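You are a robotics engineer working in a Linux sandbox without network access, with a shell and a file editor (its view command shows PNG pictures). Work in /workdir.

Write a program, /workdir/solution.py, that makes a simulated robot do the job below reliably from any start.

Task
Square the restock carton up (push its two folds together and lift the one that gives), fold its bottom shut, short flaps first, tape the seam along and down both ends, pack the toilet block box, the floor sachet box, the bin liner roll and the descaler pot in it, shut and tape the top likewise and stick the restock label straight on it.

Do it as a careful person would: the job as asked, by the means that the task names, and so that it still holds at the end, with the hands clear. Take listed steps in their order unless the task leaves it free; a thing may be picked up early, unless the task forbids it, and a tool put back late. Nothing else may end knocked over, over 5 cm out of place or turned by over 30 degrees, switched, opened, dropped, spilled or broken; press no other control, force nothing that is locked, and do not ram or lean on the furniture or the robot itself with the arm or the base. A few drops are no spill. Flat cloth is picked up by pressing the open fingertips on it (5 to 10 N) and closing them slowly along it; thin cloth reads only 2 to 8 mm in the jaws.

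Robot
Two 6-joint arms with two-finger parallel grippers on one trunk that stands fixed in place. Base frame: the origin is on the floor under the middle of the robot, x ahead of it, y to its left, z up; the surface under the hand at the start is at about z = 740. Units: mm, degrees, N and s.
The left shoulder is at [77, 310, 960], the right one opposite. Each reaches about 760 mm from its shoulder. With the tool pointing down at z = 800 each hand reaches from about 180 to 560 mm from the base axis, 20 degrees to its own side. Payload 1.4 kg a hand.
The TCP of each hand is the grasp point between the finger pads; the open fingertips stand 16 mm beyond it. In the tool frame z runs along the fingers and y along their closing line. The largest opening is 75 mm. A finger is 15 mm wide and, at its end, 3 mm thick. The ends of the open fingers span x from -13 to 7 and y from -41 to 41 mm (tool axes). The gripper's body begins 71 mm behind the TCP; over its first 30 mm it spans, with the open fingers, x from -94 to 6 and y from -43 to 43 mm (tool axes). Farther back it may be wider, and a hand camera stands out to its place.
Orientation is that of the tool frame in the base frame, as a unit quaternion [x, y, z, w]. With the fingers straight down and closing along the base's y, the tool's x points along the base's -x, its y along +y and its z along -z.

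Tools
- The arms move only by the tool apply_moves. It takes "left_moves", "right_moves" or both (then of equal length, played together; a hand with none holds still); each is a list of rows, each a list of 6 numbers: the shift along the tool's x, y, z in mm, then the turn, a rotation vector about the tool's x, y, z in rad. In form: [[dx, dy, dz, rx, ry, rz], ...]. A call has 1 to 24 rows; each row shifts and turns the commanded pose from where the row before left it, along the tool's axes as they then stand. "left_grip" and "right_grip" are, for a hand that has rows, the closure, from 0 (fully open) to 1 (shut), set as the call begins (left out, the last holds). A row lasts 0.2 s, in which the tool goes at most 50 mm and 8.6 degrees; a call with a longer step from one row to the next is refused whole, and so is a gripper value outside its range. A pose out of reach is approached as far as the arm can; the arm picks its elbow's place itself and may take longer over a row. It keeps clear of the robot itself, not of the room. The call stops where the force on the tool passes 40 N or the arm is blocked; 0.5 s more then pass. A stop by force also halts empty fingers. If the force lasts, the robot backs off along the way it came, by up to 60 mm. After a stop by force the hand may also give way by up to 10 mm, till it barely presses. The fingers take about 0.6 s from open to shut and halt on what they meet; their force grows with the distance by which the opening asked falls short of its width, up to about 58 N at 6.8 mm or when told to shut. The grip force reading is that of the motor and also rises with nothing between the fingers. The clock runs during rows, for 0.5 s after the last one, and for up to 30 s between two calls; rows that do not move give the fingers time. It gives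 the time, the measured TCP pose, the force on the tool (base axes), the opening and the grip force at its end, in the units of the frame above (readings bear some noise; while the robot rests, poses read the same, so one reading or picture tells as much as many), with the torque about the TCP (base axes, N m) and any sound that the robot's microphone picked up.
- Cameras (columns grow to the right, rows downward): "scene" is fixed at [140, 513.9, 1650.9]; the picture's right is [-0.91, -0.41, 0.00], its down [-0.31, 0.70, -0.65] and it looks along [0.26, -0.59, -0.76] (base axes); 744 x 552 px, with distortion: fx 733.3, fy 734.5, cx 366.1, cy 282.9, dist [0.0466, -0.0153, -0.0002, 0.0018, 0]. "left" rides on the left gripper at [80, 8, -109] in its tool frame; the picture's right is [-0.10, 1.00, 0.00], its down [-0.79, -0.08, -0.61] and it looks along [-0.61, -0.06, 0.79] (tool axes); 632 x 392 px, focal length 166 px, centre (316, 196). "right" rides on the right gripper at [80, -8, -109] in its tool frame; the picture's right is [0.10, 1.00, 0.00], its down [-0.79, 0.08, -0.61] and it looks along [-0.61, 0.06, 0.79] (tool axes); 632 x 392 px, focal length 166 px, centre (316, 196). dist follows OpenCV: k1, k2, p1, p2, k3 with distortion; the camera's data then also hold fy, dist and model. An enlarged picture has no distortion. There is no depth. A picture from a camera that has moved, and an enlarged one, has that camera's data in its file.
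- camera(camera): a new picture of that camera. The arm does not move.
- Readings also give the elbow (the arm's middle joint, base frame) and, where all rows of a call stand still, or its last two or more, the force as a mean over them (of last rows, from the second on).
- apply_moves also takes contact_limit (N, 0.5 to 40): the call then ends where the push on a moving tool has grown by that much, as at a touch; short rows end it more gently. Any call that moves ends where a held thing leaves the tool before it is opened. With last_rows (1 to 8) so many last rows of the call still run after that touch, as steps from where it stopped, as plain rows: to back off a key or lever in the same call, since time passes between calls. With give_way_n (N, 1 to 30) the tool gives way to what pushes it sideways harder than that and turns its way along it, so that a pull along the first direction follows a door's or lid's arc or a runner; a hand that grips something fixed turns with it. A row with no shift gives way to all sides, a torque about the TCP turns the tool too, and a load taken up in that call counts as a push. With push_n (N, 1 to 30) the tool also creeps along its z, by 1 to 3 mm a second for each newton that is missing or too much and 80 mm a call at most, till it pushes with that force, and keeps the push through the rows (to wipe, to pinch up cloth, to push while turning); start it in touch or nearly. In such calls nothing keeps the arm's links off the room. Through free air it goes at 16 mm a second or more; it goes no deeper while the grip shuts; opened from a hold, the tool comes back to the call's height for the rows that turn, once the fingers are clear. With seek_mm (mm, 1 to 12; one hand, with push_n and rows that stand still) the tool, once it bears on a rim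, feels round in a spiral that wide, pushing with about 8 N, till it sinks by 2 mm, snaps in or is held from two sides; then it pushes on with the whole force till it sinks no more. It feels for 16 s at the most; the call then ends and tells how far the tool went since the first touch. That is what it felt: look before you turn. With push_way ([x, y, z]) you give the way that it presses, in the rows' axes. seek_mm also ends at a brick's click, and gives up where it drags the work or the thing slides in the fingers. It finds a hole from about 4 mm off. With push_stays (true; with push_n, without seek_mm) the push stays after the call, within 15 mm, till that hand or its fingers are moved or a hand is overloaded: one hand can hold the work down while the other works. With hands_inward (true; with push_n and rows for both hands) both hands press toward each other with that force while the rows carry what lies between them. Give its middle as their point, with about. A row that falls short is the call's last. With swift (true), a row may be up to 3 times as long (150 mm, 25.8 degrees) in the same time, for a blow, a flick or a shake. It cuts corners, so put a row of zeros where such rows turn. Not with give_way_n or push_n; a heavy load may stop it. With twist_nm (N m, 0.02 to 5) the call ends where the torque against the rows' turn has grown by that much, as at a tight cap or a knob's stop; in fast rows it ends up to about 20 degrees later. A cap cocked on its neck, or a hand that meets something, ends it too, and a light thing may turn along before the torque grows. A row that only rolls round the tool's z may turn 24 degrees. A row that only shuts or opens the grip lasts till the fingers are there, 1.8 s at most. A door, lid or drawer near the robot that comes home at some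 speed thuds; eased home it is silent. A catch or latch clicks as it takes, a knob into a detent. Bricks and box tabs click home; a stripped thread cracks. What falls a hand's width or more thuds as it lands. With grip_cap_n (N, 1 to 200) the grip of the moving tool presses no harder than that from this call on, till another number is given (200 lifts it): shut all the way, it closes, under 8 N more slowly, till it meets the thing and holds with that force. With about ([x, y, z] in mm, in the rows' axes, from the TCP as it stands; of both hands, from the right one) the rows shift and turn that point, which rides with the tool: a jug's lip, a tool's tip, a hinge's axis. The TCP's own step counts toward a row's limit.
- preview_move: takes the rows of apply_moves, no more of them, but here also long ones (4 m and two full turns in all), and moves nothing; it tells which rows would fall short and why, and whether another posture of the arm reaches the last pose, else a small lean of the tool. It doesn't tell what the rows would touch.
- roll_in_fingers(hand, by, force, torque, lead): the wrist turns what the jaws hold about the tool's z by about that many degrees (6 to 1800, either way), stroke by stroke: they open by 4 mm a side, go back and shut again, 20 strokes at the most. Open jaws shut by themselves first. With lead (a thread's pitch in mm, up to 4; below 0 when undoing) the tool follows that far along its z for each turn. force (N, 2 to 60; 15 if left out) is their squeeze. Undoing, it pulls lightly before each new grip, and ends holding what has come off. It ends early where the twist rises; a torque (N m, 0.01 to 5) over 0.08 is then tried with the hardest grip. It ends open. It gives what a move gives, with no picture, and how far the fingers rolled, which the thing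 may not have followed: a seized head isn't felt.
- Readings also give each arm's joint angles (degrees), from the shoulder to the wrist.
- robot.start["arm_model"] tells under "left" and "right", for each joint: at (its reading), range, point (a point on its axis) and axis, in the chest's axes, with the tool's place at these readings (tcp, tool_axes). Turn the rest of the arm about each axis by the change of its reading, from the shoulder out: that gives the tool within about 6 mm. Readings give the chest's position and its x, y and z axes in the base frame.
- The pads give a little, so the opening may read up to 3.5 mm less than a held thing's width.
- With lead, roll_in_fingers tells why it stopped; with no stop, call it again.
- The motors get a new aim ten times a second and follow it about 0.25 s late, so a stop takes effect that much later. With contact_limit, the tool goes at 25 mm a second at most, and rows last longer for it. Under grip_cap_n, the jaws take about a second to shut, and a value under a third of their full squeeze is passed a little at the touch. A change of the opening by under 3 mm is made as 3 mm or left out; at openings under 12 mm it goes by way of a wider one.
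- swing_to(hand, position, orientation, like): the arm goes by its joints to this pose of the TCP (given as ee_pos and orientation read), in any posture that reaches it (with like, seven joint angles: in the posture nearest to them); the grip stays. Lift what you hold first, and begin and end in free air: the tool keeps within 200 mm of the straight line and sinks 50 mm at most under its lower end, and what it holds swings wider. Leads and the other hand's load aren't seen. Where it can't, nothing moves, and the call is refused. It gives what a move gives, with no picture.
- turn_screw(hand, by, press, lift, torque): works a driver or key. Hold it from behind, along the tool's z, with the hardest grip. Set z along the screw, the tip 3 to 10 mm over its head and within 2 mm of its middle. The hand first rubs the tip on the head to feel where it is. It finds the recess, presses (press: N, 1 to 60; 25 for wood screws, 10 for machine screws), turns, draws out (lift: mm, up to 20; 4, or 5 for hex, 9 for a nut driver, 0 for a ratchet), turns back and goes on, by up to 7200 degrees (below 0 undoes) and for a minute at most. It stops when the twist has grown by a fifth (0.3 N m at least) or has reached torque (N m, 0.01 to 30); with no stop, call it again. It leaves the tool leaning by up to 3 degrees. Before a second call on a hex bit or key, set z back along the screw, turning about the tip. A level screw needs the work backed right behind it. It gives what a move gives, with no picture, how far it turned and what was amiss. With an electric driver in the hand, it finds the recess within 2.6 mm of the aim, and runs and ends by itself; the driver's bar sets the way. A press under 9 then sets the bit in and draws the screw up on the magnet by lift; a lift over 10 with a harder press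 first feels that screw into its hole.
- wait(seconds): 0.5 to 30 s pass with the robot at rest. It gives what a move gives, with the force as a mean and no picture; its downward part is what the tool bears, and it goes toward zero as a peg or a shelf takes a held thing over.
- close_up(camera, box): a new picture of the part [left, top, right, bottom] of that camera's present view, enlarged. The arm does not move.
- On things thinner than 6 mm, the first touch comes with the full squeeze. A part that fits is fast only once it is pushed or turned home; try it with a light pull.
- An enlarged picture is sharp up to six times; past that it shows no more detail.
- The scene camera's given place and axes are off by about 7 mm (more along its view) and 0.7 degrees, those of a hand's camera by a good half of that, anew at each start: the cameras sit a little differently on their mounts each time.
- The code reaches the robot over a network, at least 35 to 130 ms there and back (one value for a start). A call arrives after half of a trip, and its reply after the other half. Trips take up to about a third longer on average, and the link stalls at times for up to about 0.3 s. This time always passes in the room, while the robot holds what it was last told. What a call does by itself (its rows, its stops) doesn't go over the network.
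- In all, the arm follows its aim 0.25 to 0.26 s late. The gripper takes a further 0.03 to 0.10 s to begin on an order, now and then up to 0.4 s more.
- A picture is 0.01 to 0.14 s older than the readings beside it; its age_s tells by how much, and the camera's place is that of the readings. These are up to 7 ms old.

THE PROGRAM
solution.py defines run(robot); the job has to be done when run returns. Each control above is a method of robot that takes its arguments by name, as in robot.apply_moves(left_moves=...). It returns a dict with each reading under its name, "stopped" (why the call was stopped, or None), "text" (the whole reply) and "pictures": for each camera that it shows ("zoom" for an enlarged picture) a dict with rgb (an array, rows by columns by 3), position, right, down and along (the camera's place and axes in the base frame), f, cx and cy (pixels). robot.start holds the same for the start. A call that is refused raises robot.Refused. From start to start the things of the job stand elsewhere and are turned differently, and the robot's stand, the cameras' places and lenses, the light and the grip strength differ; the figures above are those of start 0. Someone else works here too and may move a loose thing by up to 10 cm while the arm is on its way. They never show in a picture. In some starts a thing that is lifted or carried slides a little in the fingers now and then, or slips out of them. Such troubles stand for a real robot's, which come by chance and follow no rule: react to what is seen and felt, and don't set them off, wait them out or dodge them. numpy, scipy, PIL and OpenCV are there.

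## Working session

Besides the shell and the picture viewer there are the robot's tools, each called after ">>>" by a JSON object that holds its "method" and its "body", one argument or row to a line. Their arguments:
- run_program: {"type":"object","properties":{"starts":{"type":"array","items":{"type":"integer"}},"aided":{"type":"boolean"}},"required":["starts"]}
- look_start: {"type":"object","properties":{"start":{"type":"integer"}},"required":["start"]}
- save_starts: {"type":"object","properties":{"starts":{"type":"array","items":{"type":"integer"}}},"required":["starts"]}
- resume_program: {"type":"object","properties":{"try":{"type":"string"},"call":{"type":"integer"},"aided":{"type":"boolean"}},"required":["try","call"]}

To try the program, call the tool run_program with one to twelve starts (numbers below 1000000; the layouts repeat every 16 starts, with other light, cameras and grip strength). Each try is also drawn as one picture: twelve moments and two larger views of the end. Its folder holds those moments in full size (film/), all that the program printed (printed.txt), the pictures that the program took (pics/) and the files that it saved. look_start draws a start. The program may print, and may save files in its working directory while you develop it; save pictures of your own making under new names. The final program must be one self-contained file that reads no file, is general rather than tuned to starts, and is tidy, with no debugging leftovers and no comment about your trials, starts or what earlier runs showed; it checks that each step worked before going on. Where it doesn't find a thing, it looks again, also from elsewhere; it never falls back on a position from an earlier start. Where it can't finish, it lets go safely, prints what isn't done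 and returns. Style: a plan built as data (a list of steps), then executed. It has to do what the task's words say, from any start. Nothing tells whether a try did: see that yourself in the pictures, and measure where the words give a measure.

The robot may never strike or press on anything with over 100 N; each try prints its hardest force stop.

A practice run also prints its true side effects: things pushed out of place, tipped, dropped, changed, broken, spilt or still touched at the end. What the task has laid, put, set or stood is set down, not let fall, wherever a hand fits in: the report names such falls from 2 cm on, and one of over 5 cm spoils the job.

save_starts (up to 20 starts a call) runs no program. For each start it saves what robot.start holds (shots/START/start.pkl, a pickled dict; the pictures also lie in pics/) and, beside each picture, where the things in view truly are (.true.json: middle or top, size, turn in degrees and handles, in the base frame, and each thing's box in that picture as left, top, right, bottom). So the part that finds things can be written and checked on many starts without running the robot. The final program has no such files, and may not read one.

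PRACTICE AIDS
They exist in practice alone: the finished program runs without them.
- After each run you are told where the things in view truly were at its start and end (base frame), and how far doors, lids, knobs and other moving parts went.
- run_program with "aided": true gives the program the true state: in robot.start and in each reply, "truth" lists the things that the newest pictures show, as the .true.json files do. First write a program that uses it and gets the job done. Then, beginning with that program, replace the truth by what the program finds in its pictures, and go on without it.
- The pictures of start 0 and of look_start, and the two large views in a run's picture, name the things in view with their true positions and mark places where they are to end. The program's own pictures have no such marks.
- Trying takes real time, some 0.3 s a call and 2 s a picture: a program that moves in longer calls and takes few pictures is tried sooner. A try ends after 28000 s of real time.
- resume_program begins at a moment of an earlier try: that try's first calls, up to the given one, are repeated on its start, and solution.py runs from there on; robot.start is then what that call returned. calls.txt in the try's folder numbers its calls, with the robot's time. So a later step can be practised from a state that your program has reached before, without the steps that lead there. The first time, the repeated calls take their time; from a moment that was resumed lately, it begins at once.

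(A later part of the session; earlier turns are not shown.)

```bash
cd /workdir && cat scene.py
```

```text
from carton import *
from contextlib import contextmanager, suppress


class Scene(Sight):
    """The robot with what it knows of the things on the table."""

    def __init__(self, robot):
        super().__init__(robot)
        self.at, self.packed, self.homes, self.lost = {}, {}, {}, set()
        self.station = self.held = self.label = None
        self.form, self.maybe, self.attempt = Form(), [], 0     # maybe: other poses and forms that the carton may be in

    @property
    def box(self):
        return self.at['carton']

    @box.setter
    def box(self, T):
        self.at['carton'] = T

    @property
    def gun_home(self):
        return self.homes.get('tape gun', self.at.get('tape gun'))

    def reform(self, **changes):
        self.form = self.form._replace(**changes)

    def room(self, *but):
        """The table and all things on it but the opened carton and those named, as obstacles."""
        return [FLOOR] + [block(T @ pose(NONE, spin([1, 0, 0], slant)), size, centre) for name, T in self.at.items()
                          if name not in but for size, centre, slant in SOLIDS.get(name, ())]

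    @contextmanager
    def without(self, *names):
        """Plan as if these things were not on the table."""
        aside = {name: self.at.pop(name) for name in names if name in self.at}
        try:
            yield
        finally:
            self.at.update(aside)

    def shape(self, T=None, **changes):
        """The opened carton as obstacles, as it is or elsewhere and otherwise."""
        return carton(self.box if T is None else T, self.form._replace(**changes)) if 'carton' in self.at else []

    def model(self, name, T, form):
        return carton_model(T, form) if name == 'carton' else MODELS[name]

    def locate(self, name, views, reach, swing):
        """Fit a thing to the views, near where it is thought to be; False if they do not bear it out.
        The best fit of a narrow search has to be the better, as the thing may be elsewhere."""
        others, guesses = self.room(name)[1:], [(self.at[name], self.form)]
        if name == 'carton':
            guesses = [(T, form._replace(corner=corner)) for T, form in guesses + self.maybe
                       for corner in ((76, 81, 86) if form.corner < 90 else (90,))]
        else:
            others += self.shape()
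        fits = [(*self.model(name, T, form).fit(views, T, reach, swing * (name != 'descaler pot'), others), form) for T, form in guesses]
        T, (colours, edges), _, form = max(fits, key=lambda fit: fit[2])
        self.sighted(name, views, T, np.r_[colours, edges])
        sure = 0.45 if name in GOODS else 0.3 if name != 'carton' else 0.21 if T[2, 2] > 0.5 else 0.26
        good = colours > (0.55 if name in GOODS else 0.35) and edges > (sure if np.max(reach) < 100 else 0.15 + sure / 8)
        if good:
            self.at[name], self.form, self.maybe = T, form, self.maybe * (name != 'carton')
        return good

    def outline(self, name):
        return place(self.at[name], self.model(name, self.at[name], self.form).edges[::3])

    def look(self, name, reach=30, swing=12, arms=None):
        """Bring a camera to a thing and find it; if need be from other sides and farther afield. Returns the views."""
        rays, views = [], []
        for wider in ((120, 30), (130, 45), (170, 90), (0, 0)):
            points = self.outline(name)
            far = 150 + 0.55 * np.ptp(points, axis=0).max() + 0.5 * reach
            plans = {arm: self.lookout(arm, points, far, self.room() + self.shape(), rays) for arm in arms or self.arms}
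            arm = max(plans, key=lambda arm: plans[arm][2])
            if plans[arm][2] > -5:
                rays.append(plans[arm][1])
                self.reach(arm, plans[arm][0])
            views = views[-2:] + self.glance(points, reach)
            if views and self.locate(name, views, reach, swing):
                return views
            reach, swing = np.maximum((reach, swing), wider)
        raise Failed(f'the {name} is not to be found')

    def confirm(self, name, arms=None):
        """Glance at a thing from where the hands are; if that leaves a doubt, go and look, and come back.
        Returns the small motion by which the thing is off its former place."""
        before, points, aims = self.at[name], self.outline(name), {arm: arm.aim for arm in self.arms}
        views = self.glance(points, arms=arms)
        if not (views and self.locate(name, views, 14, 6)):
            self.look(name, 110, 30, arms)
            if np.linalg.norm(place(self.at[name] @ np.linalg.inv(before), points) - points, axis=1).mean() > 18:
                raise Failed(f'the {name} was not where it had been')
            for arm, aim in aims.items():
                if not np.allclose(arm.aim, aim):
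                    self.reach(arm, aim)
        return self.at[name] @ np.linalg.inv(before)

    @staticmethod
    def shows(views, points, colour):
        """The share of this colour among the points, as far as the views have them in sight."""
        hits = known = 0
        for view in views:
            where = view.pixels(points)[None]
            sighted = cv2.remap(view.open, where, None, cv2.INTER_NEAREST) > 0
            hits += (sighted & (cv2.remap(view.colours, where, None, cv2.INTER_NEAREST) == list(COLOURS).index(colour))).sum()
            known += sighted.sum()
        return hits / max(known, len(points) / 4)

    def take_stock(self):
        """Calibrate the arms and find all things."""
        self.at = {}
        views = self.survey()
        for name, (middle, turn, reach, swing) in SEARCH.items():
            self.at[name] = pose(np.array(middle), spin(UP, turn))
            if not self.locate(name, views[::2] if name in GOODS else views, reach, swing):
                self.look(name, max(reach), swing)

    def best(self, arm, tracks, obstacles, hand, what, liking=0):
        """The track with the most room, of candidates (N, K, 4, 4) with a list of obstacles for each moment."""
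        scores = arm.rate(tracks, [[*TRUNK, *self.room(), *more] for more in obstacles], hand)
        k = np.argmax(np.where(scores > 0, scores + liking, scores - 9))
        self.note(what, arm.name, 'score', scores[k], 'room', arm.joints(tracks[k])[1].min().round(), 'z', tracks[k, 0, :3, 2].round(1))
        if scores[k] <= 0:
            raise Failed(f'the {arm.name} hand cannot reach to {what}')
        return tracks[k]

    def stroke(self, arm, points, obstacles, hand, what, liking=0):
        track, score = arm.stroke(points, [[*TRUNK, *self.room(), *more] for more in obstacles], hand, liking)
        self.note(what, arm.name, 'score', score, 'z', track[0, :3, 2].round(1), track[-1, :3, 2].round(1))
        if score <= 0:
            raise Failed(f'the {arm.name} hand cannot reach to {what}')
        return track

    def reach(self, arm, goal, width=None):
        self.travel(arm, goal, self.room() + self.shape(), width)

    def gather(self, goals, widths):
        """Bring both hands to their poses, the left one first."""
        if clearance(*self.right.spheres(self.right.q, self.right.hand()), [self.left.body(goals[0])]) < 60:
            self.park(self.right)
        for arm, goal, width in zip(self.arms, goals, widths):
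            self.reach(arm, goal, width)

    def withdraw(self, arm, want=35):
        """Draw a hand back and up from what it is close to."""
        ways = unit([way for way in np.transpose(grid([-1, 0, 1], [-1, 0, 1], [0, 1, 3])) if way.any()])
        turns = np.r_[[np.eye(3)], spin(np.r_[np.eye(3), -np.eye(3)], np.full(6, 4))]
        obstacles, track = [*TRUNK, *self.room(), *self.shape(), self.other(arm).body()], [arm.aim]
        for _ in range(14):
            poses = pose(track[-1][:3, 3] + 18 * ways[:, None], turns @ track[-1][:3, :3]).reshape(-1, 4, 4)
            q, room = arm.joints(poses)
            gaps = clearance(*arm.spheres(q, arm.hand()), obstacles)
            merit = gaps + 3 * (room - 8).clip(None, 0) + np.repeat(7 * ways @ (UP - track[-1][:3, 2]), len(turns))
            track.append(poses[np.argmax(merit + np.tile(np.eye(len(turns))[0], len(ways)) * 2)])
            if gaps[merit.argmax()] > want:
                break
        self.go(arm, track[1:], push=NONE, mm=18)

    def park(self, arm):
        if arm.side * arm.tip[1] < 380 or arm.tip[2] < 950:
            self.reach(arm, pose([300, 450 * arm.side, 1000], leaning(20 * arm.side, 15, 0)))

    def clear(self):
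        """Park both hands; the one first that is not held in by the other."""
        try:
            self.park(self.left)
        except Failed:
            self.park(self.right)
            self.park(self.left)
        self.park(self.right)

    def settle(self, arm, point):
        """Make up for the joints' friction, till the tool's working point is at this place."""
        for _ in range(2):
            miss = point - arm.working
            if np.abs(miss).max() > 0.8:
                self.go(arm, shifted(arm.aim, miss.clip(-6, 6)))

    def pinch(self, arm):
        self.go(arm, arm.aim, width=0)
        if not 1 < arm.width < 7:
            raise Failed('the flap is not in the jaws')

    def inside(self, points):
        """How far points lie inside the table's edges."""
        return (TABLE_TOP - np.abs(place(np.linalg.inv(self.at['table']), points)[..., :2])).min(-1)

    def facing(self, spot, height, turn):
        """The upright carton at a spot, its seam turned this far from the line to the right shoulder."""
        return pose([*spot[:2], height], spin(UP, heading(spot[:2] - np.array([60, -300])) + turn))


class Carrying(Scene):
    """Picking things up and setting them down."""

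    @staticmethod
    def grips(name):
        """Poses of the tool, in a thing's frame, in which the jaws take it by its sides, and how handy they are."""
        if name == 'tape gun':
            lean, flip = grid(np.arange(15, 51, 7), [1, -1])
            return np.array([gun_grip(-200, *pair) for pair in zip(lean, flip)]), -lean / 300
        length, width, height = GOODS[name].size
        offsets, turns = (np.linspace(-1, 1, 5), [0, 180]) if length > width else ([0], np.arange(0, 360, 20))
        cants = [-20, 0, 20] if name == 'bin liner roll' else [0]
        along, lean, cant, turn = grid(np.multiply(offsets, 0.35 * (length - width)), np.arange(-48, 49, 8), cants, turns)
        points = np.c_[along, 0 * along, height / 2 - 12 + np.abs(cant) / 10]
        R = spin(UP, turn) @ spin([1, 0, 0], cant) @ leaning(0, lean, 0)
        return pose(points, R), -np.abs(along) / 80 - np.abs(lean) / 300 - np.abs(cant) / 100

    def on_table(self, arm, name, spots, grips, more=()):
        """Scores of coming down on a thing at these spots in these grips."""
        down = (spots[:, None] @ grips).reshape(-1, 4, 4)
        return arm.rate(np.stack([shifted(down, 60 * UP), down], 1), [[*TRUNK, *self.room(name), *(more or self.shape())]] * 2,
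                        arm.hand(LOADS[name].width + 22)).reshape(len(spots), -1)

    def free_spots(self, name, xs, ys, turns, keep_out):
        """Poses in which a thing could lie on the table, clear of all else."""
        x, y, turn = grid(xs, ys, turns)
        spots = pose(np.c_[x, y, 0 * x + self.at[name][2, 3]], spin(UP, turn))[np.hypot(x - 60, np.abs(y) - 300) < 660]
        balls = LOADS[name].balls
        body = place(spots, balls[:, :3])
        clear = clearance(body, balls[:, 3], self.room(name)[1:] + self.shape()) > 28
        return spots[clear & (clearance(body, balls[:, 3], keep_out) > 5) & ((self.inside(body) - balls[:, 3]).min(1) > 10)]

    def transfer(self, name, spots, worth, arms):
        """The best way to bring a thing to one of these spots: its score, the arm, the grip and the spot."""
        grips, liking = self.grips(name)
        order = np.argsort(-worth)[:80]
        ways = [(-1, None, None, None)]
        for arm in arms if len(spots) else ():
            picks = self.on_table(arm, name, self.at[name][None], grips)[0]
            ks = np.argsort(-picks.clip(None, 1) - liking)[:24]
            both = np.minimum(self.on_table(arm, name, spots[order], grips[ks]), picks[ks]).clip(None, 1)
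            least = np.minimum(both, worth[order, None])
            i, k = np.unravel_index(np.argmax(least + (both + worth[order, None]) / 4 + liking[ks]), both.shape)
            ways.append((least[i, k], arm, grips[ks[k]], spots[order[i]]))
        return max(ways, key=lambda way: way[0])

    def fetch(self, name, arm, grip):
        """Take a thing and lift it."""
        load = LOADS[name]
        self.reach(arm, shifted(self.at[name] @ grip, 65 * UP), min(load.width + 34, 75))
        self.confirm(name, [arm])
        down = self.at[name] @ grip
        self.homes.setdefault(name, self.at[name])
        self.go(arm, [shifted(down, 45 * UP), down], width=min(load.width + 24, 75), mm=12)
        if arm.tip[2] > place(down, TIP)[2] + 14:
            raise Failed(f'the jaws do not get down round the {name}')
        self.go(arm, down, width=0, grip_cap_n=load.squeeze)
        self.watch('gripped', 400, self.at[name][:3, 3])
        if abs(arm.width - load.width + 2) > 6:
            self.go(arm, down, width=min(load.width + 24, 75), grip_cap_n=200)
            raise Failed(f'the {name} is not in the jaws')
        inside = np.linalg.inv(grip)
        arm.held, arm.weight = np.c_[place(inside, load.balls[:, :3]), load.balls[:, 3]], (load.weight, place(inside, load.middle))
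        self.held = name, arm, grip, self.at.pop(name)
        self.go(arm, shifted(down, 60 * UP), mm=15)

    def lower(self, way, opening=24):
        """Lower the held thing along tool poses, let it go and draw back the same way."""
        name, arm, grip, _ = self.held
        self.go(arm, way[:-1], mm=23)
        self.go(arm, way[-1], mm=9)
        self.watch('lowered', 400, way[-1][:3, 3])
        if arm.now[2, 3] > way[-1][2, 3] + 16:
            self.go(arm, way[-2::-1], mm=23)
            raise Failed(f'something is in the way of the {name}')
        arm.held, arm.weight, arm.point = NOTHING, (0.0, NONE), TIP
        self.go(arm, way[-1])
        self.go(arm, way[-1], width=min(LOADS[name].width + opening, 75), grip_cap_n=200)
        self.at[name], self.held = way[-1] @ np.linalg.inv(grip), None
        self.go(arm, way[-2::-1], mm=23)

    def set_down(self, spot=None):
        """Set the held thing on the table, if no spot is given where it was taken from."""
        name, arm, grip, origin = self.held
        way = shifted((origin if spot is None else spot) @ grip, np.outer([65, 25, 0], UP))
        self.reach(arm, way[0])
        self.lower(way, 38 if name == 'tape gun' else 24)

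    def carry(self, name, score, arm, grip, spot):
        self.note('carry', name, 'score', score, *(() if arm is None else (arm.name, spot[:2, 3].round(), round(heading(spot[:3, 0])))))
        if score <= 0:
            raise Failed(f'there is no place to put the {name}')
        self.park(self.other(arm))
        self.fetch(name, arm, grip)
        self.set_down(spot)

    def in_carton(self, arm, name, grips, box):
        """For each grip, the best tool pose in which a good comes to rest at its place in the carton, and its score."""
        (_, width, height), _, (x, y), turns = GOODS[name]
        turn, cant, inward = grid(turns, [12, 18, 24, 30] if y < 0 else [-4, 0, 4, 8], [0, 7])
        foot = np.c_[x - np.sign(x) * inward, y + 0 * cant, INSIDE + np.abs(sin(cant)) * width / 2]
        spots = box @ pose(foot, spin([1, 0, 0], cant * np.sign(y)) @ spin(UP, turn), -UP * height / 2)
        down = spots[:, None] @ grips
        obstacles = [*TRUNK, *self.room(name, 'flat carton'), *carton(box, Form((2,) * 4, SHUT))]
        scores = arm.rate(down.reshape(-1, 1, 4, 4), [obstacles], arm.hand(width + 6)).reshape(len(spots), -1)
        best = (scores.clip(None, 1.3) - cant[:, None] / 100 - inward[:, None] / 25).argmax(0), np.arange(len(grips))
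        return down[best], scores[best]

    def way_in(self, arm, name, grip, down):
        """Tool poses that lead a good down between the flaps, as far from them as can be, and their score."""
        load = LOADS[name]
        hand = np.r_[arm.hand(load.width + 6), np.c_[place(np.linalg.inv(grip), load.balls[:, :3]), load.balls[:, 3] - 4]]
        blocks = self.shape(upper=(5,) * 4)
        obstacles = [[*TRUNK, *self.room(name)[1:], *blocks[::3], *blocks[1::3]]]
        nudges = np.transpose(grid([-9, 0, 9], [-6, 0, 6], [21], [-0.09, 0, 0.09], [-0.09, 0, 0.09], [0]))
        R, effort = self.box[:3, :3], np.count_nonzero(nudges, axis=1) / 60
        shifts, turns = nudges[:, :3] @ R.T, R @ motion(nudges)[:, :3, :3] @ R.T
        ways = [(0, [down], 9)]
        for k in range(11):
            picks = np.flatnonzero(~nudges[:, 0].astype(bool) | (k > 1))
            poses = np.concatenate([pose(way[0][:3, 3] + shifts[picks], turns[picks] @ way[0][:3, :3]) for _, way, _ in ways])
            scores = arm.rate(poses[:, None], obstacles, hand).reshape(len(ways), -1)
            costs = [[way[0]] for way in ways] + 4 * np.exp(-2 * scores.clip(None, 1.6)) + effort[picks]
            order = np.argsort(costs, axis=None)
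            order = order[np.sort(np.unique(poses[order].reshape(-1, 16).round(1), axis=0, return_index=True)[1])[:12]]
            ways = [(costs.flat[i], [poses[i], *ways[i // len(picks)][1]], min(ways[i // len(picks)][2], scores.flat[i])) for i in order]
        return np.array(ways[0][1]), ways[0][2]

    def staging(self, name, box, keep_out, interim=-1.0):
        """The best way to bring a good to a free spot from where one hand can put it in the carton.
        A spot from where it can merely be taken again is worth `interim`."""
        grips, (length, width, _) = self.grips(name)[0], GOODS[name].size
        spots = self.free_spots(name, np.arange(-55, 640, 45), np.arange(-815, 420, 45), np.arange(0, 180 if length > width else 1, 20), keep_out)
        worth, standing = np.full(len(spots), -1.0), carton(box, Form(lower=SHUT))
        for arm in self.arms if len(spots) else ():
            scores = self.in_carton(arm, name, grips, box)[1].clip(interim)
            ks = np.argsort(-scores - RANDOM.uniform(0, 0.01, len(scores)))[:18]
            worth = np.maximum(worth, np.minimum(self.on_table(arm, name, spots, grips[ks], standing), scores[ks]).max(1))
        return self.transfer(name, spots, worth - np.linalg.norm(spots[:, :3, 3] - self.at[name][:3, 3], axis=1) / 9000, self.arms)

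    def intrusion(self, name, keep_out):
        balls = LOADS[name].balls
        return -clearance(place(self.at[name], balls[:, :3]), balls[:, 3], keep_out)

    def make_way(self, name):
        """Move the other good that is most in the way of taking this one or of handing it over. False if none can be."""
        others = [other for other in GOODS if other in self.at and other != name]
        with self.without(*others):
            spot = self.staging(name, self.box, [])[3]
        keep_out = [(np.array([T[:3, 3] for T in (spot, self.at[name]) if T is not None]), np.array([105.0]))]
        for other in sorted(others, key=lambda other: -self.intrusion(other, keep_out)):
            way = self.staging(other, self.box, keep_out, 0.45) if self.intrusion(other, keep_out) > 0 else (0,)
            if way[0] > 0.1:
                self.carry(other, *way)
                return True
        return False

    def packing(self, name):
        """The best way to bring a good straight into the carton: its score, the arm, the grip and the track."""
        grips, liking = self.grips(name)
        options, ways = [], [(0, None, None, None)]
        for arm in self.arms:
            downs, scores = self.in_carton(arm, name, grips, self.box)
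            picks = self.on_table(arm, name, self.at[name][None], grips)[0]
            scores = np.where(picks > 0.1, np.minimum(scores, picks + 0.2), -1)
            options += [(scores[k] + liking[k], scores[k], arm, grips[k], downs[k]) for k in np.argsort(-scores - liking)[:4]]
        for _, score, arm, grip, down in sorted(options, key=lambda option: -option[0])[:4]:
            if score > 0:
                track, free = self.way_in(arm, name, grip, down)
                ways.append((min(score, free + 0.3) + free / 10, arm, grip, track))
        return max(ways, key=lambda way: way[0])

    def pack(self, name):
        """Put a good in the carton. If no hand can do that well, first bring it to a spot where the other
        hand takes over, or clear its neighbours away."""
        if self.within(name):
            return self.tick_off(name, [])
        for tries_left in range(5, -1, -1):
            score, arm, grip, track = self.packing(name)
            if score > 0.45 or not tries_left:
                break
            detour = self.staging(name, self.box, [])
            if detour[0] > max(score + 0.1, 0.3) or not self.make_way(name):
                if detour[0] < score + 0.05:
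                    break
                self.carry(name, *detour)
        self.note('pack', name, 'score', score, arm and arm.name)
        if score <= 0:
            raise Failed(f'no hand can bring the {name} into the carton')
        self.park(self.other(arm))
        self.fetch(name, arm, grip)
        self.reach(arm, track[0])
        self.lower(self.confirm('carton', [arm]) @ track, 7)
        self.watch('packed')
        self.tick_off(name, [arm])

    def within(self, name):
        return (np.abs(place(np.linalg.inv(self.box), self.at[name][:3, 3])[:2]) < (LONG / 2, WIDE / 2)).all()

    def tick_off(self, name, arms):
        """See that a good lies in the carton. If it does not show there, seek it on the table."""
        x, y = grid(np.arange(-48, 49, 6), np.arange(-30, 31, 6))
        points = place(self.box, np.c_[GOODS[name].slot + np.c_[x, y], 0 * x + INSIDE + 38])
        share = self.shows(self.glance(points, arms=arms), points, GOODS[name].colour) if arms else 1
        self.note('in carton', name, share)
        if share < 0.02:
            self.at[name] = pose([*self.at[name][:2, 3], TABLE + GOODS[name].size[2] / 2])
            with suppress(Failed):
                self.look(name, 220, 180)
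            if not self.within(name):
                raise Failed(f'the {name} has not come into the carton')
        self.packed[name] = self.at.pop(name)

    def gun_readying(self):
        """The best way to lay the tape gun so that the right hand can take it in the grip that it needs for taping."""
        name, right = 'tape gun', self.right
        spots = self.free_spots(name, np.arange(300, 720, 30), np.arange(-720, -300, 30), np.arange(-20, 90, 10), self.keep_out(45))
        worth = self.on_table(right, name, spots, TAPING_GRIP[None])[:, 0].clip(None, 1) if len(spots) else np.zeros(0)
        worth -= np.linalg.norm(place(spots, GUN_MIDDLE) - place(self.gun_home, GUN_MIDDLE), axis=1) / 600
        return self.transfer(name, spots, worth, [right])

    def ready_gun(self):
        if self.on_table(self.right, 'tape gun', self.at['tape gun'][None], TAPING_GRIP[None]).max() < 0.6:
            self.carry('tape gun', *self.gun_readying())

    def return_gun(self):
        name = 'tape gun'
        if np.linalg.norm(place(self.at[name], GUN[:, :3]) - place(self.gun_home, GUN[:, :3]), axis=1).max() > 25:
            self.carry(name, *self.transfer(name, self.gun_home[None], np.ones(1), [self.right]))

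    def keep_out(self, more=0):
        """The room that the carton needs about its station."""
        return [(np.array([[*self.station, TABLE + 20]]), np.array([195.0 + more]))]

    def let_go(self):
        """Stop pushing, let go of the carton, put back what is held, and draw both hands clear."""
        if self.held and self.held[1].width < LOADS[self.held[0]].width - 12:
            name, arm, grip, origin = self.held
            T = arm.now @ np.linalg.inv(grip)
            self.at[name], self.held = pose([*T[:2, 3], origin[2, 3]], spin(UP, heading(T[:3, 0]))), None
            arm.held, arm.weight = NOTHING, (0.0, NONE)
            self.lost.add(name)
        for arm in self.arms:
            keeps = self.held and arm is self.held[1] or self.label and arm is self.label[0]
            self.go(arm, arm.now, push=NONE, mm=12, **{} if keeps else dict(width=min(arm.width + 20, 75), grip_cap_n=200))
            arm.point = TIP
        if self.form.upper[2] > 60 and not self.form.taped:
            self.reform(upper=tuple(np.minimum(self.form.upper, (88, 88, 60, 50))))
        for arm in self.arms:
            self.withdraw(arm)
            self.realign(arm)
        if self.held:
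            self.park(self.other(self.held[1]))
            self.set_down()
        self.clear()

    def recover(self):
        """After a failure: let go, and look where things are now."""
        for _ in range(3):
            try:
                self.let_go()
                for name in sorted(self.lost):
                    self.look(name, 130, 180)
                    self.lost.remove(name)
                for name in {'carton', 'flat carton'} & set(self.at):
                    self.look(name, 50, 20)
                return
            except (Failed, self.robot.Refused) as trouble:
                print(f'While letting go: {trouble}.')
                self.trouble(trouble)
```

```bash
cd /workdir && cat carton.py devjob.py solution.py gall.sh ghost.py g7.py
```

```text
from sight import *
from typing import Callable, NamedTuple
# ---------------------------------------------------------------- the carton
LONG, WIDE, FLAP, BOARD, TOP = 240.0, 170.0, 85.0, 4.0, 53.0
INSIDE = -44.0
UPRIGHT, ON_FLAPS = TABLE + TOP, TABLE + 136      # heights of its middle
STATION = np.array([445, -130])     # where both arms work best on it
FOLDING, PACKING, TAPING = 75, 77, 112      # its seam's turns from the line to the right shoulder
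LABEL_PLACE = pose([0, 20, TOP + 3], spin(UP, 180))
STRAIGHT, SHUT = (0, 0, 0, 0), (90, 90, 90, 90)
TABLE_TOP = np.array([325.0, 600.0])
RIM = (46.5, 46.5, 51.0, 51.0)      # creases of the flaps, from the middle of the walls


class Form(NamedTuple):
    """How the opened carton is folded. Flap angles (0 straight, 90 shut) go in the order +x, -x, +y, -y."""
    upper: tuple = STRAIGHT
    lower: tuple = STRAIGHT
    corner: float = 90
    taped: bool = False


def carton(T, form):
    """The opened carton as blocks. T lies in its middle, x along the seam, z toward the upper flaps."""
    blocks = []
    for k, out in enumerate(level(np.array([form.corner - 90, form.corner + 90, 90, -90]))):
        middle = (-1) ** k * (level(0) * LONG if k < 2 else level(form.corner) * WIDE) / 2
        length = WIDE if k < 2 else LONG
        blocks.append(block(T @ pose(middle, axes(UP, out)), (BOARD, length + BOARD, 2 * RIM[k])))
        for way, angle in ((UP, form.upper[k]), (-UP, form.lower[k])):
            along = cos(angle) * way - sin(angle) * out
            frame = pose(middle + way * RIM[k], axes(along, cos(angle) * out + sin(angle) * way))
            blocks.append(block(T @ frame, (BOARD, length - 6, FLAP), UP * FLAP / 2))
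    return blocks


def flap_frame(k, angle):
    """Frame on the crease of an upper flap, in the carton's axes: z up the flap, x out of its outer face."""
    out = level([0, 180, 90, -90][k])
    return pose(out * (LONG, WIDE)[k // 2] / 2 + UP * RIM[k], axes(UP, out)) @ pose(NONE, spin([0, -1, 0], angle))


def carton_model(T, form):
    """The look of the opened carton, lying or standing on the table as T says."""
    blocks, lines, paint = carton(np.eye(4), form), [], []
    bends = np.transpose([STRAIGHT, form.upper, form.lower]).ravel()
    for k, (centre, R, (x, y, z)) in enumerate(blocks):
        inner, outer = (centre + rectangle(-y, y, -z, z, side * x)[:, [2, 0, 1]] @ R.T for side in (-1, 1))
        lines += [outer if bends[k] > 20 else outer[1:], inner[1:]] if k % 3 else [outer[1:3], outer[3:], inner[1:3]]
        paint.append(('card', filled(outer)[::2]))
    x, y = grid(*[np.arange(-210, 211, 35)] * 2)
    ground = place(np.linalg.inv(T), np.c_[T[0, 3] + x, T[1, 3] + y, 0 * x + TABLE])
    paint.append(('table', ground[clearance(ground[:, None], 0, blocks) < 110][::2]))
    if form.taped:
        paint = [(colour, points[(np.abs(points[:, 1]) > 30) | (points[:, 2] < -20)]) for colour, points in paint]
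        lines, paint = lines + [TAPE], paint + [('orange', filled(TAPE))]
    return Model(lines, paint, blocks)


TAPE = rectangle(-122, 122, -24, 24, TOP + 0.5)
FLOOR = block(pose([500, 0, TABLE - 500]), (3000, 3000, 1000))
GUN = np.array([(0, 0, c, 12) for c in (-17, 0, 17)] + [(-12, 22, c, 7) for c in (-20, 20)]
               + [(a, b, c, 14) for a, b in ((-25, 8), (-50, 14)) for c in (-15, 15)]
               + [(-105 + 25 * cos(t), 59 + 25 * sin(t), 0, 33) for t in range(0, 360, 60)]
               + [(a, 33.5, 0, 18) for a in (-175, -200, -225, -255, -280)], float)
HANDLE = np.array([-235, 33.5, 0])
GUN_MIDDLE = np.array([-130, 45, 0])


def gun_grip(along, lean, flip):
    """The tool on the handle, in the gun's frame (x to the roller, y to the roll's side); flip 1 has the camera ahead."""
    return pose([along, HANDLE[1], 0], axes([sin(lean), 0, -cos(lean)], [flip, 0, 0]))


TAPING_GRIP = gun_grip(-195, 12, 1)


def gun_pose(box, x, z, gam, cant=0):
    x, z, gam = np.asarray(x, float), np.asarray(z) + TOP, np.asarray(gam, float)
    R = spin(UP, cant) @ spin([0, 1, 0], gam) @ np.array([[1, 0, 0], [0, 0, 1.], [0, -1, 0]])
    return box @ pose(np.stack([x, 0 * gam, z], -1), R)


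class Good(NamedTuple):
    size: tuple
    colour: str
    slot: tuple         # its place in the carton
    turns: tuple        # the ways in which it may lie there


GOODS = {'toilet block box': Good((100, 52, 40), 'blue', (53, -47), (0, 180)),
         'floor sachet box': Good((85, 48, 36), 'green', (-57, -47), (-10, 0, 10, 170, 180, 190)),
         'bin liner roll': Good((120, 44, 36), 'yellow', (43, 16), (0, 180)),
         'descaler pot': Good((52, 52, 41), 'red', (-62, 22), tuple(range(0, 360, 20)))}


class Load(NamedTuple):
    balls: np.ndarray   # spheres that fill it
    width: float        # between the jaws
    squeeze: float
    weight: float
    middle: np.ndarray


def balls(length, width, height):
    x, y = grid(np.linspace(-1, 1, 4) * (length - height) / 2, np.array([-1, 1]) * (width - height) / 2)
    return np.c_[x, y, 0 * x, 0 * x + height / 2]


LOADS = {'tape gun': Load(GUN, 22, 200, 4.2, GUN_MIDDLE),
         **{name: Load(balls(*good.size), good.size[1], 25, 1.0, NONE) for name, good in GOODS.items()}}


def packet(good):
    """A printed box with a coloured stripe along one side of its top."""
    (x, y, z), colour = np.array(good.size) / 2, good.colour
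    sides = np.array([[(a, b, z), (a, b, -z)] for a in (-x, x) for b in (-y, y)])
    return Model([rectangle(-x, x, -y, y, z), rectangle(-x, x, y - 15, y, z), rectangle(-x, x, -y, y, -z), *sides],
                 [(colour, filled(rectangle(-x, x, y - 15, y, z))), ('white', filled(rectangle(-x, x, -y, y - 15, z)))],
                 [block(np.eye(4), good.size)])


def slanted(outline):
    return outline @ spin([1, 0, 0], 54).T


FOLD_A, FOLD_B, FOLD_C = 120.0, -120.0, -290.0      # along the flat carton: left fold, hinge under it, right fold
LABEL, FEEDER = rectangle(-45.5, 45.5, -57, 57, 0), rectangle(-59, 59, -33, 85, -1)
LEAFLET = slanted(rectangle(-210, 210, -164, 164, 0))
MODELS = {
    'toilet block box': packet(GOODS['toilet block box']),
    'floor sachet box': packet(GOODS['floor sachet box']),
    'bin liner roll': Model([rectangle(-59, 59, -22, 22, 0), *[np.array([(x, -14, 13), (x, 0, 18), (x, 14, 13)]) for x in (-30, 30)]],
                            [('yellow', filled(rectangle(-30, 30, -18, 18, 10))),
                             *[('dark', filled(rectangle(x, x + 28, -18, 18, 10))[::2]) for x in (-60, 32)]]),
    'descaler pot': Model([circle(0, 0, 26, 20.5)], [('red', filled(circle(0, 0, 26, 20.5))), ('red', filled(circle(0, 0, 26, 17)))]),
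    'label': Model([LABEL, FEEDER[1:]], [('white', filled(LABEL)), ('dark', dotted(FEEDER[1:] * 0.92, 16)[0])]),
    'tape gun': Model([circle(-105, 59, 54, 24), circle(-105, 59, 37, 26), rectangle(-295, -175, 22.5, 44.5, 16), circle(0, 0, 12, 27)],
                      [('red', filled(circle(-105, 59, 37, 26))), ('orange', circle(-105, 59, 46, 24)),
                       ('red', filled(rectangle(-295, -175, 22.5, 44.5, 16))), ('dark', circle(0, 0, 6, 27)[::3])]),
    'flat carton': Model([rectangle(FOLD_C, -53, -136, 136, 10), rectangle(-47, FOLD_A, -131.5, 131.5, 8)],
                         [('card', filled(rectangle(FOLD_C, FOLD_A, -134, 134, 8))),
                          ('table', dotted(rectangle(FOLD_C - 18, FOLD_A + 18, -152, 152, 0), 70)[0])]),
    'stuck label': Model([LABEL], [('white', filled(LABEL))]),
    'table': Model([rectangle(-325, 325, -600, 600, 0)], [('table', dotted(rectangle(-300, 300, -570, 570, 0), 90)[0])]),
    'leaflet': Model([LEAFLET], [('white', dotted(LEAFLET * 0.95, 50)[0]), ('table', dotted(LEAFLET[:2] - [0, 25, 0], 50)[0])])}

SOLIDS = {  # size, centre and slant of the blocks that fill each thing
    **{name: [(good.size, NONE, 0)] for name, good in GOODS.items()},
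    'label': [((120, 118, 75), (0, 26, -38.5), 0), ((91, 26, 1), (0, -45, -1), 0)],
    'tape gun': [((104, 66, 50), (-105, 59, -4), 0), ((66, 104, 50), (-105, 59, -4), 0),
                 ((125, 24, 44), (-235, 33.5, -7), 0), ((64, 40, 54), (-20, 8, -2), 0)],
    'flat carton': [((410, 270, 9), (-85, 0, 2), 0)],
    'leaflet': [((424, 332, 60), (0, 0, -31), 54)],
    'table': [((100, 3000, 2000), (385, 0, 0), 0)]}
SEARCH = {  # where a thing is sought at first: middle, heading, and how far off each may be
    'table': ((580, -260, TABLE), -15, (160, 200), 40),
    'leaflet': ((680, -300, TABLE + 132.6), -100, (240, 280), 50),
    'label': ((660, 50, LABEL_HEIGHT), -100, (180, 260), 80),
    'tape gun': ((500, -600, TABLE + 29), 0, (330, 220), 70),
    'flat carton': ((440, -150, TABLE + 2), 85, (180, 220), 70),
    **{name: ((460, 130, TABLE + good.size[2] / 2), 0, (280, 300), 180) for name, good in GOODS.items()}}
import sys,pickle,builtins,traceback,os,resource,time
from job import *
START=time.time()
np.set_printoptions(precision=1,suppress=True,linewidth=200)
def log(*a):
    with open('log.txt','a') as f: builtins.print(*[round(float(v),2) if isinstance(v,(float,np.floating)) else v for v in a],file=f)
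import job as _j,scene as _s
_j.print=_s.print=lambda *a:log('PRINT',*a)
OFF0={'left':np.array([-.65,.2,.6,1.85,-2.05,-4.75]),'right':np.array([.1,.05,-.45,-4.85,.35,-1.6])}
BASE0={'left':np.array([10.3,-1,3.2]),'right':np.array([-20.5,1.9,1.])}
PIV={'left top':(120,0,46.5),'right top':(-120,0,46.5),'back top':(0,85,51),'front top':(0,-85,51),'left bottom':(120,0,-46.5),'right bottom':(-120,0,-46.5),'back bottom':(0,85,-51),'front bottom':(0,-85,-51)}
def kabsch(A,B):
    A,B=np.array(A,float),np.array(B,float); R=Rotation.align_vectors(B-B.mean(0),A-A.mean(0))[0].as_matrix(); return pose(B.mean(0),R,A.mean(0))
class Dev(Job):
    n=0; t=0; truth={}; last=None; shown=()
    def __getstate__(s): return {k:v for k,v in s.__dict__.items() if k not in('robot','last')}
    def note(s,*a): log('  ',*a)
    def begin(s,k,what): s.k=k; log('#####',k,what,'t',s.t,'call',s.n,'cpu',round(time.process_time()),'real',round(time.time()-START)); s.mark()
    def trouble(s,e):
        log('!!!!! TROUBLE',repr(e)[:300],[f.lineno for f in traceback.extract_tb(e.__traceback__)])
        s.troubles=getattr(s,'troubles',0)+1
        s.watch('trouble',800,None if 'carton' in s.at else [450,-130,780])
        if s.troubles>getattr(s,'most',6): raise SystemError('enough')
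    def take(s,r):
        super().take(r); s.last=r; s.t=r.get('time_s',s.t)
        if r.get('pictures') and not getattr(s,'pictured',0): s.truth={}
        s.pictured=bool(r.get('pictures'))
        s.truth={**s.truth,**{t['name']:t for t in r.get('truth',[])}}
        if hasattr(s,'started'): s.n+=1
        extra=[l for l in r.get('text','').split('\n') if l and not l.startswith(('time_s','chest','left_','right_','left joints','right joints','stops so far','Camera','camera','The picture','zoom')) and 'rip' not in l]
        if extra and not r.get('pictures'): log('  >>',s.n,s.t,str(extra)[:300])
        return r
    def move(s,*a,**k):
        if s.t>getattr(s,'until',1750): raise SystemError('time is up')
        try: super().move(*a,**k)
        finally:
            with open('all.txt','a') as f: builtins.print(s.n,s.t,*[f'| {a.name[0]} {place(a.now,a.point).round()} e{(place(a.now,a.point)-place(a.aim,a.point)).round()} P{np.round(a.push)} F{a.force.round()} w{a.width:.0f} q{a.q.round()}' for a in s.arms],file=f)
    def mark(s,tag=''):
        os.makedirs('st',exist_ok=True); pickle.dump(s,open(f'st/{s.n}.pkl','wb'))
        if tag: log('== mark',s.n,tag)
    def zoom_at(s,c,X,size):
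        from vis import proj
        if c=='scene': p=s.scene; Wd,Hd=744,552
        else:
            a=getattr(s,c); k=a.side; T=a.now; R=T[:3,:3]; Wd,Hd=632,392
            p=dict(position=T[:3,3]+R@[80,8*k,-109],right=R@[-.098*k,.995,0],down=R@[-.79,-.078*k,-.608],along=R@[-.605,-.06*k,.794],f=166,cx=316,cy=196)
        u,v=proj(p,np.array(X,float)); z=(np.array(X)-p['position'])@p['along']
        if not np.isfinite(u): u,v,z=316,196,1
        w=min(p['f']*size/z,Wd); hh=w*Hd/Wd
        u=np.clip(u,w/2,Wd-w/2); v=np.clip(v,hh/2,Hd-hh/2)
        return s.take(s.robot.close_up(camera=c,box=[int(b) for b in (u-w/2,v-hh/2,u+w/2,v+hh/2)]))
    def true_box(s):
        A,B=[],[]
        for k,p in PIV.items():
            t=s.truth.get(f'restock carton {k} flap')
            if t: A.append(p); B.append(t['pivot'])
        return kabsch(A,B) if len(A)>=3 else None
    def true_pose(s,n):
        if n=='carton':
            T=s.true_box()
            if T is None: return None
            return T
        if n=='flat carton':
            t=s.truth.get('restock carton'); return t and pose(np.array(t['centre']),spin(UP,t['yaw']+180.))
        t=next((t for k,t in s.truth.items() if k.endswith({'label':'restock label'}.get(n,n))),None)
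        if not t: return None
        return pose(np.array(t['handles'][0]),spin(UP,t['yaw']),HANDLE) if 'gun' in n else pose(np.array(t['centre']),spin(UP,t['yaw']))
    def sighted(s,name,views,T,shares):
        Q=s.true_pose(name); s.ns=getattr(s,'ns',0)+1
        log('  see',s.ns,name,len(views),T[:3,3].round(),round(heading(T[:3,0])),(shares*100).round(),*(() if Q is None else ('ERR',(T-Q)[:3,3].round(),round(wrap(heading(T[:3,0])-heading(Q[:3,0]),180),1))))
        if len(views)<8: os.makedirs('see',exist_ok=True); pickle.dump(dict(name=name,views=views,guess=s.at[name],T=T,Q=Q,form=s.form,maybe=s.maybe,truth=s.truth,at=s.at),open(f'see/{s.ns}.pkl','wb'))
    def roller(s,row): Tape(s).L(str(tuple(round(float(v),1) for v in row)))
    def upright(s):
        T=s.true_box()
        if T is not None:
            x=T[:3,0]*np.sign(T[:3,0]@s.box[:3,0]); s.box=pose(T[:3,3],axes(UP,x))
    def watch(s,tag,size=650,at=None,cam='scene'):
        s.shown=next((v for f in traceback.extract_stack() for k,v in (('pack',tuple(GOODS)),('_label',('restock label',))) if f.name.endswith(k)),())
        r=s.zoom_at(cam,s.box[:3,3]+[0,0,40] if at is None else at,size)
        os.makedirs('w',exist_ok=True); cv2.imwrite(f'w/{s.n:04d} {tag}.png',r['pictures']['zoom']['rgb'][...,::-1])
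        log(f'{tag} #{s.n} t{s.t:.0f}',*[f'| {a.name[0]} {a.tip.round()} err {(a.tip-place(a.aim,TIP)).round()} F{a.force.round()} w{a.width:.0f}' for a in s.arms])
        T=s.true_box(); ang={n[15:].replace(' flap','').replace(' wall','W').replace(' bottom','B').replace(' top','T').replace('ront','').replace('ack','').replace('eft','').replace('ight',''):round(t['now']) for n,t in s.truth.items() if n.startswith('restock carton') and 'now' in t}
        log('     ',*(() if T is None else (T[:3,3].round(),'hd',round(heading(T[:3,0])),'z',(T[:3,2]*100).round())),' '.join(f'{k}{v}' for k,v in sorted(ang.items())),*[(k[:5],t['centre'],t['yaw'],t['tilt']) for k,t in s.truth.items() if any(k.endswith(n) for n in s.shown)])
        s.mark()
def load(robot,run,call):
    s=pickle.load(open(f'/workdir/runs/{run}/st/{call}.pkl','rb')); s.robot=robot; s.n=call
    Rig.take(s,robot.start); return s
def fresh(robot,cache=True):
    s=Dev(robot); s.started=True; s.cache=cache
    s.scene={k:np.array(v) if isinstance(v,list) else v for k,v in robot.start['pictures']['scene'].items() if k!='rgb'}
    return s
def stock(s):
    f='/workdir/sv/c%s.pkl'%os.getcwd().split('start')[-1]
    if s.cache and os.path.exists(f):
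        cal,s.at=pickle.load(open(f,'rb'))
        for a,c in zip(s.arms,cal): a.offset,a.base,a.lens,a.tint,a.eye,a.focal=c; s.rest(a)
    else:
        t=time.process_time(); Job.take_stock(s); log('stock',s.t,'cpu',time.process_time()-t)
        pickle.dump(([(a.offset,a.base,a.lens,a.tint,a.eye,a.focal) for a in s.arms],s.at),open(f,'wb'))
PLAN[0]=PLAN[0]._replace(action=stock)
def guard(f):
    def run(robot):
        try: f(robot)
        except Exception: log(traceback.format_exc()[-700:])
    return run
def true_gun(j):
    t=j.truth.get('red tape gun')
    return t and (t['centre'],t['yaw'],t['tilt'],t['handles'],t['size'])
class Tape:
    def __init__(s,j): s.j=j; s.u=j.box[:3,0]
    def L(s,tag):
        j=s.j; R=j.right; G=np.linalg.inv(j.box)@R.now@np.linalg.inv(TAPING_GRIP); A=np.linalg.inv(j.box)@R.aim@np.linalg.inv(TAPING_GRIP)
        log(tag,f'#{j.n} roller',G[:3,3]-[0,0,53],'err',G[:3,3]-A[:3,3],'gam',round(np.degrees(np.arctan2(-G[2,0],G[0,0]))),'tilt',(G[:3,2][[0,2]]*57.3),'F',R.force@j.box[:3,:3],'w',R.width,'L',place(np.linalg.inv(j.box),j.left.tip).round(),'rip',j.heard.count('rip'),'SNAP'*j.heard.count('snap')); j.mark()
import os,sys; os.environ['OMP_NUM_THREADS']=os.environ['OPENBLAS_NUM_THREADS']='1'; sys.path.insert(0,'/workdir')
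from devjob import *
cv2.setNumThreads(1)
@guard
def run(robot):
    j=fresh(robot); execute(j,0)
#!/bin/bash
export OMP_NUM_THREADS=1; (python3 g6.py ${1:-99} 0 1 2 3 4 5 6 7 > v/g1.txt 2>&1 & python3 g6.py ${1:-99} 8 9 10 11 12 13 14 15 > v/g2.txt 2>&1; wait); cat v/g1.txt v/g2.txt | sed -E 's/\[(8|18|20)\] bend:l0\.[0-9]+ //g; s/carr:/c/g; s/pack:/p/g; s/\[27\].* ([0-9]+s)/\1/'; date
"""kinematic ghost of the Job, for planning studies"""
import os,traceback,sys,numpy as np,builtins,pickle
sys.path.insert(0,'/workdir')
from job import *
np.set_printoptions(precision=1,suppress=True,linewidth=200)
class Ghost(Job):
    def __init__(s,L=None):
        s.take=lambda r:r; s.rest=lambda a:None
        Job.__init__(s,type('R',(),{'start':{}})); del s.rest
        s.scores=[]; s.heard='snap rip'; s.loud=False
        for a in s.arms:
            a.read=a.joints(pose([300,400*a.side,1000],leaning(0,15,0)))[0]; a.width=40; s.rest(a)
            a.eye=pose([80,8*a.side,-109],axes([-.605,-.06*a.side,.794],[-.098*a.side,.995,0])); a.focal=166
        if L is not None: s.at=pickle.load(open('/workdir/sv/at.pkl','rb'))[L]
    def note(s,*a):
        keys=[x if isinstance(x,str) else None for x in a]
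        if 'score' in keys: s.scores.append((a[0],a[1][0],round(float(a[keys.index('score')+1]),2)))
        if s.loud: print('  ',*a)
    def watch(s,*a,**k): pass
    roller=sighted=watch
    def glance(s,*a,**k): return [0]
    def shows(s,v,p,c): return 0 if c=='white' else 1
    def settle(s,*a): pass
    realign=settle
    def locate(s,*a,**k): return True
    def move(s,tracks,push=None,width=None,**k):
        for a,t in tracks.items():
            t=np.reshape(t,(-1,4,4)); q,room=a.joints(t)
            if room.min()<3:
                s.scores.append(('LOW',a.name[0],round(float(room.min()),1)))
                if room.min()<1 and os.environ.get('V'): print('   low',a.name,q[room.argmin()],[f.lineno for f in traceback.extract_stack() if f.filename.endswith(('job.py','scene.py'))])
            a.aim=t[-1]; a.read=q[-1]-a.offset
            if width and a in width: a.width=width[a] or {25:47,200:20}.get(k.get('grip_cap_n'),3 if len(t)==1 else 0)
Model.agreement=lambda s,p,*a: np.ones((2,len(p)))
Model.fit=lambda s,v,T,*a: (T,np.ones(2),2)
from ghost import *
def upto(L,n,loud=False):
    g=Ghost(L)
    for k,(name,f,args,_) in enumerate(PLAN[:n+1]):
        if not k: continue
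        g.loud=loud and k==n
        try: f(g,*args)
        except Failed as x: print('FAILED',k,x); return g
    return g
def top(g,name):
    import cv2
    im=np.full((700,900,3),255,np.uint8)
    P=lambda p:(int(450-p[1]*.6),int(650-p[0]*.6))
    for c,R,h in g.room()[1:]+g.shape():
        pts=np.array([c+R@(h*s) for s in np.transpose(grid([-1,1],[-1,1],[-1,1]))]); hull=cv2.convexHull(np.array([P(p) for p in pts.clip(-3000,3000)]))
        cv2.polylines(im,[hull],True,(0,0,0),1)
    cv2.polylines(im,[np.array([P(p) for p in place(g.at['table'],rectangle(-325,325,-600,600,0))])],True,(0,150,0),1)
    for n,T in g.at.items(): cv2.putText(im,n[:4],P(T[:3,3]),0,.45,(255,0,0),1)
    for a in g.arms:
        for c,r in zip(*a.spheres(a.q,a.hand())): cv2.circle(im,P(c),int(r*.6),(0,0,255),1)
    cv2.imwrite(name,im); return im
if __name__=='__main__':
    orig=Arm.route
    def route(s,goal,obs,hand,want=25):
        try: return orig(s,goal,obs,hand,want)
        except Failed:
            ends=np.array([s.joints(s.aim)[0],s.joints(goal)[0]]); print('ends',ends,clearance(*s.spheres(ends,hand),obs),s.aim[:3,3],goal[:3,3]); raise
    Arm.route=route
    ims=[top(upto(L,99),'v/t.png') for L in (0,5,11,13)]
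    cv2.imwrite('v/a.png',np.vstack([np.hstack(ims[:2]),np.hstack(ims[2:])]))
```

```bash
cd /workdir && cat ed.py g6.py && grep -n "clearance(\*" core.py sight.py scene.py job.py
```

```text
def edit(f,*pairs):
    s=open(f).read()
    for a,b in pairs:
        assert s.count(a)==1,(s.count(a),a)
        s=s.replace(a,b)
    open(f,'w').write(s)
from ghost import *
import time
LOUD=('make','square','lay the tape','pack','turn the','peel','lay the label','press','lay the carton','put')
def short(L,only=None):
    g=Ghost(L); o=[]; t0=time.time()
    for k,(name,f,args,_) in enumerate(PLAN):
        if not k: continue
        g.scores=[]; e=''
        try: f(g,*args)
        except Failed as x: e=' FAILED '+str(x)+str([f.lineno for f in traceback.extract_tb(x.__traceback__)])
        loud=name.startswith(LOUD)
        s=[x for x in g.scores if x[0]!='LOW' and (loud or x[2]<.4)]; lo=[x[2] for x in g.scores if x[0]=='LOW']
        if s or e or lo: o.append(f'[{k}] '+' '.join(f'{x[0][:4]}:{x[1]}{x[2]}' for x in s)+(f' LOW{min(lo)}' if lo else '')+e)
        if e or k==only: break
    print(L,g.station,*o,f'{time.time()-t0:.0f}s',flush=True)
if __name__=='__main__':
    for L in map(int,sys.argv[2:]): short(L,int(sys.argv[1]))
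core.py:272:                gap[alive] = np.minimum(gap[alive], clearance(*self.spheres(q[alive, k], hand), obstacles[k]))
core.py:294:        tight = clearance(*self.spheres(ends, hand), obstacles) - 3
core.py:298:            return clearance(*self.spheres(q, hand), obstacles) >= (tight + away / 12).min(1).clip(None, want)
scene.py:143:        if clearance(*self.right.spheres(self.right.q, self.right.hand()), [self.left.body(goals[0])]) < 60:
scene.py:156:            gaps = clearance(*arm.spheres(q, arm.hand()), obstacles)
```

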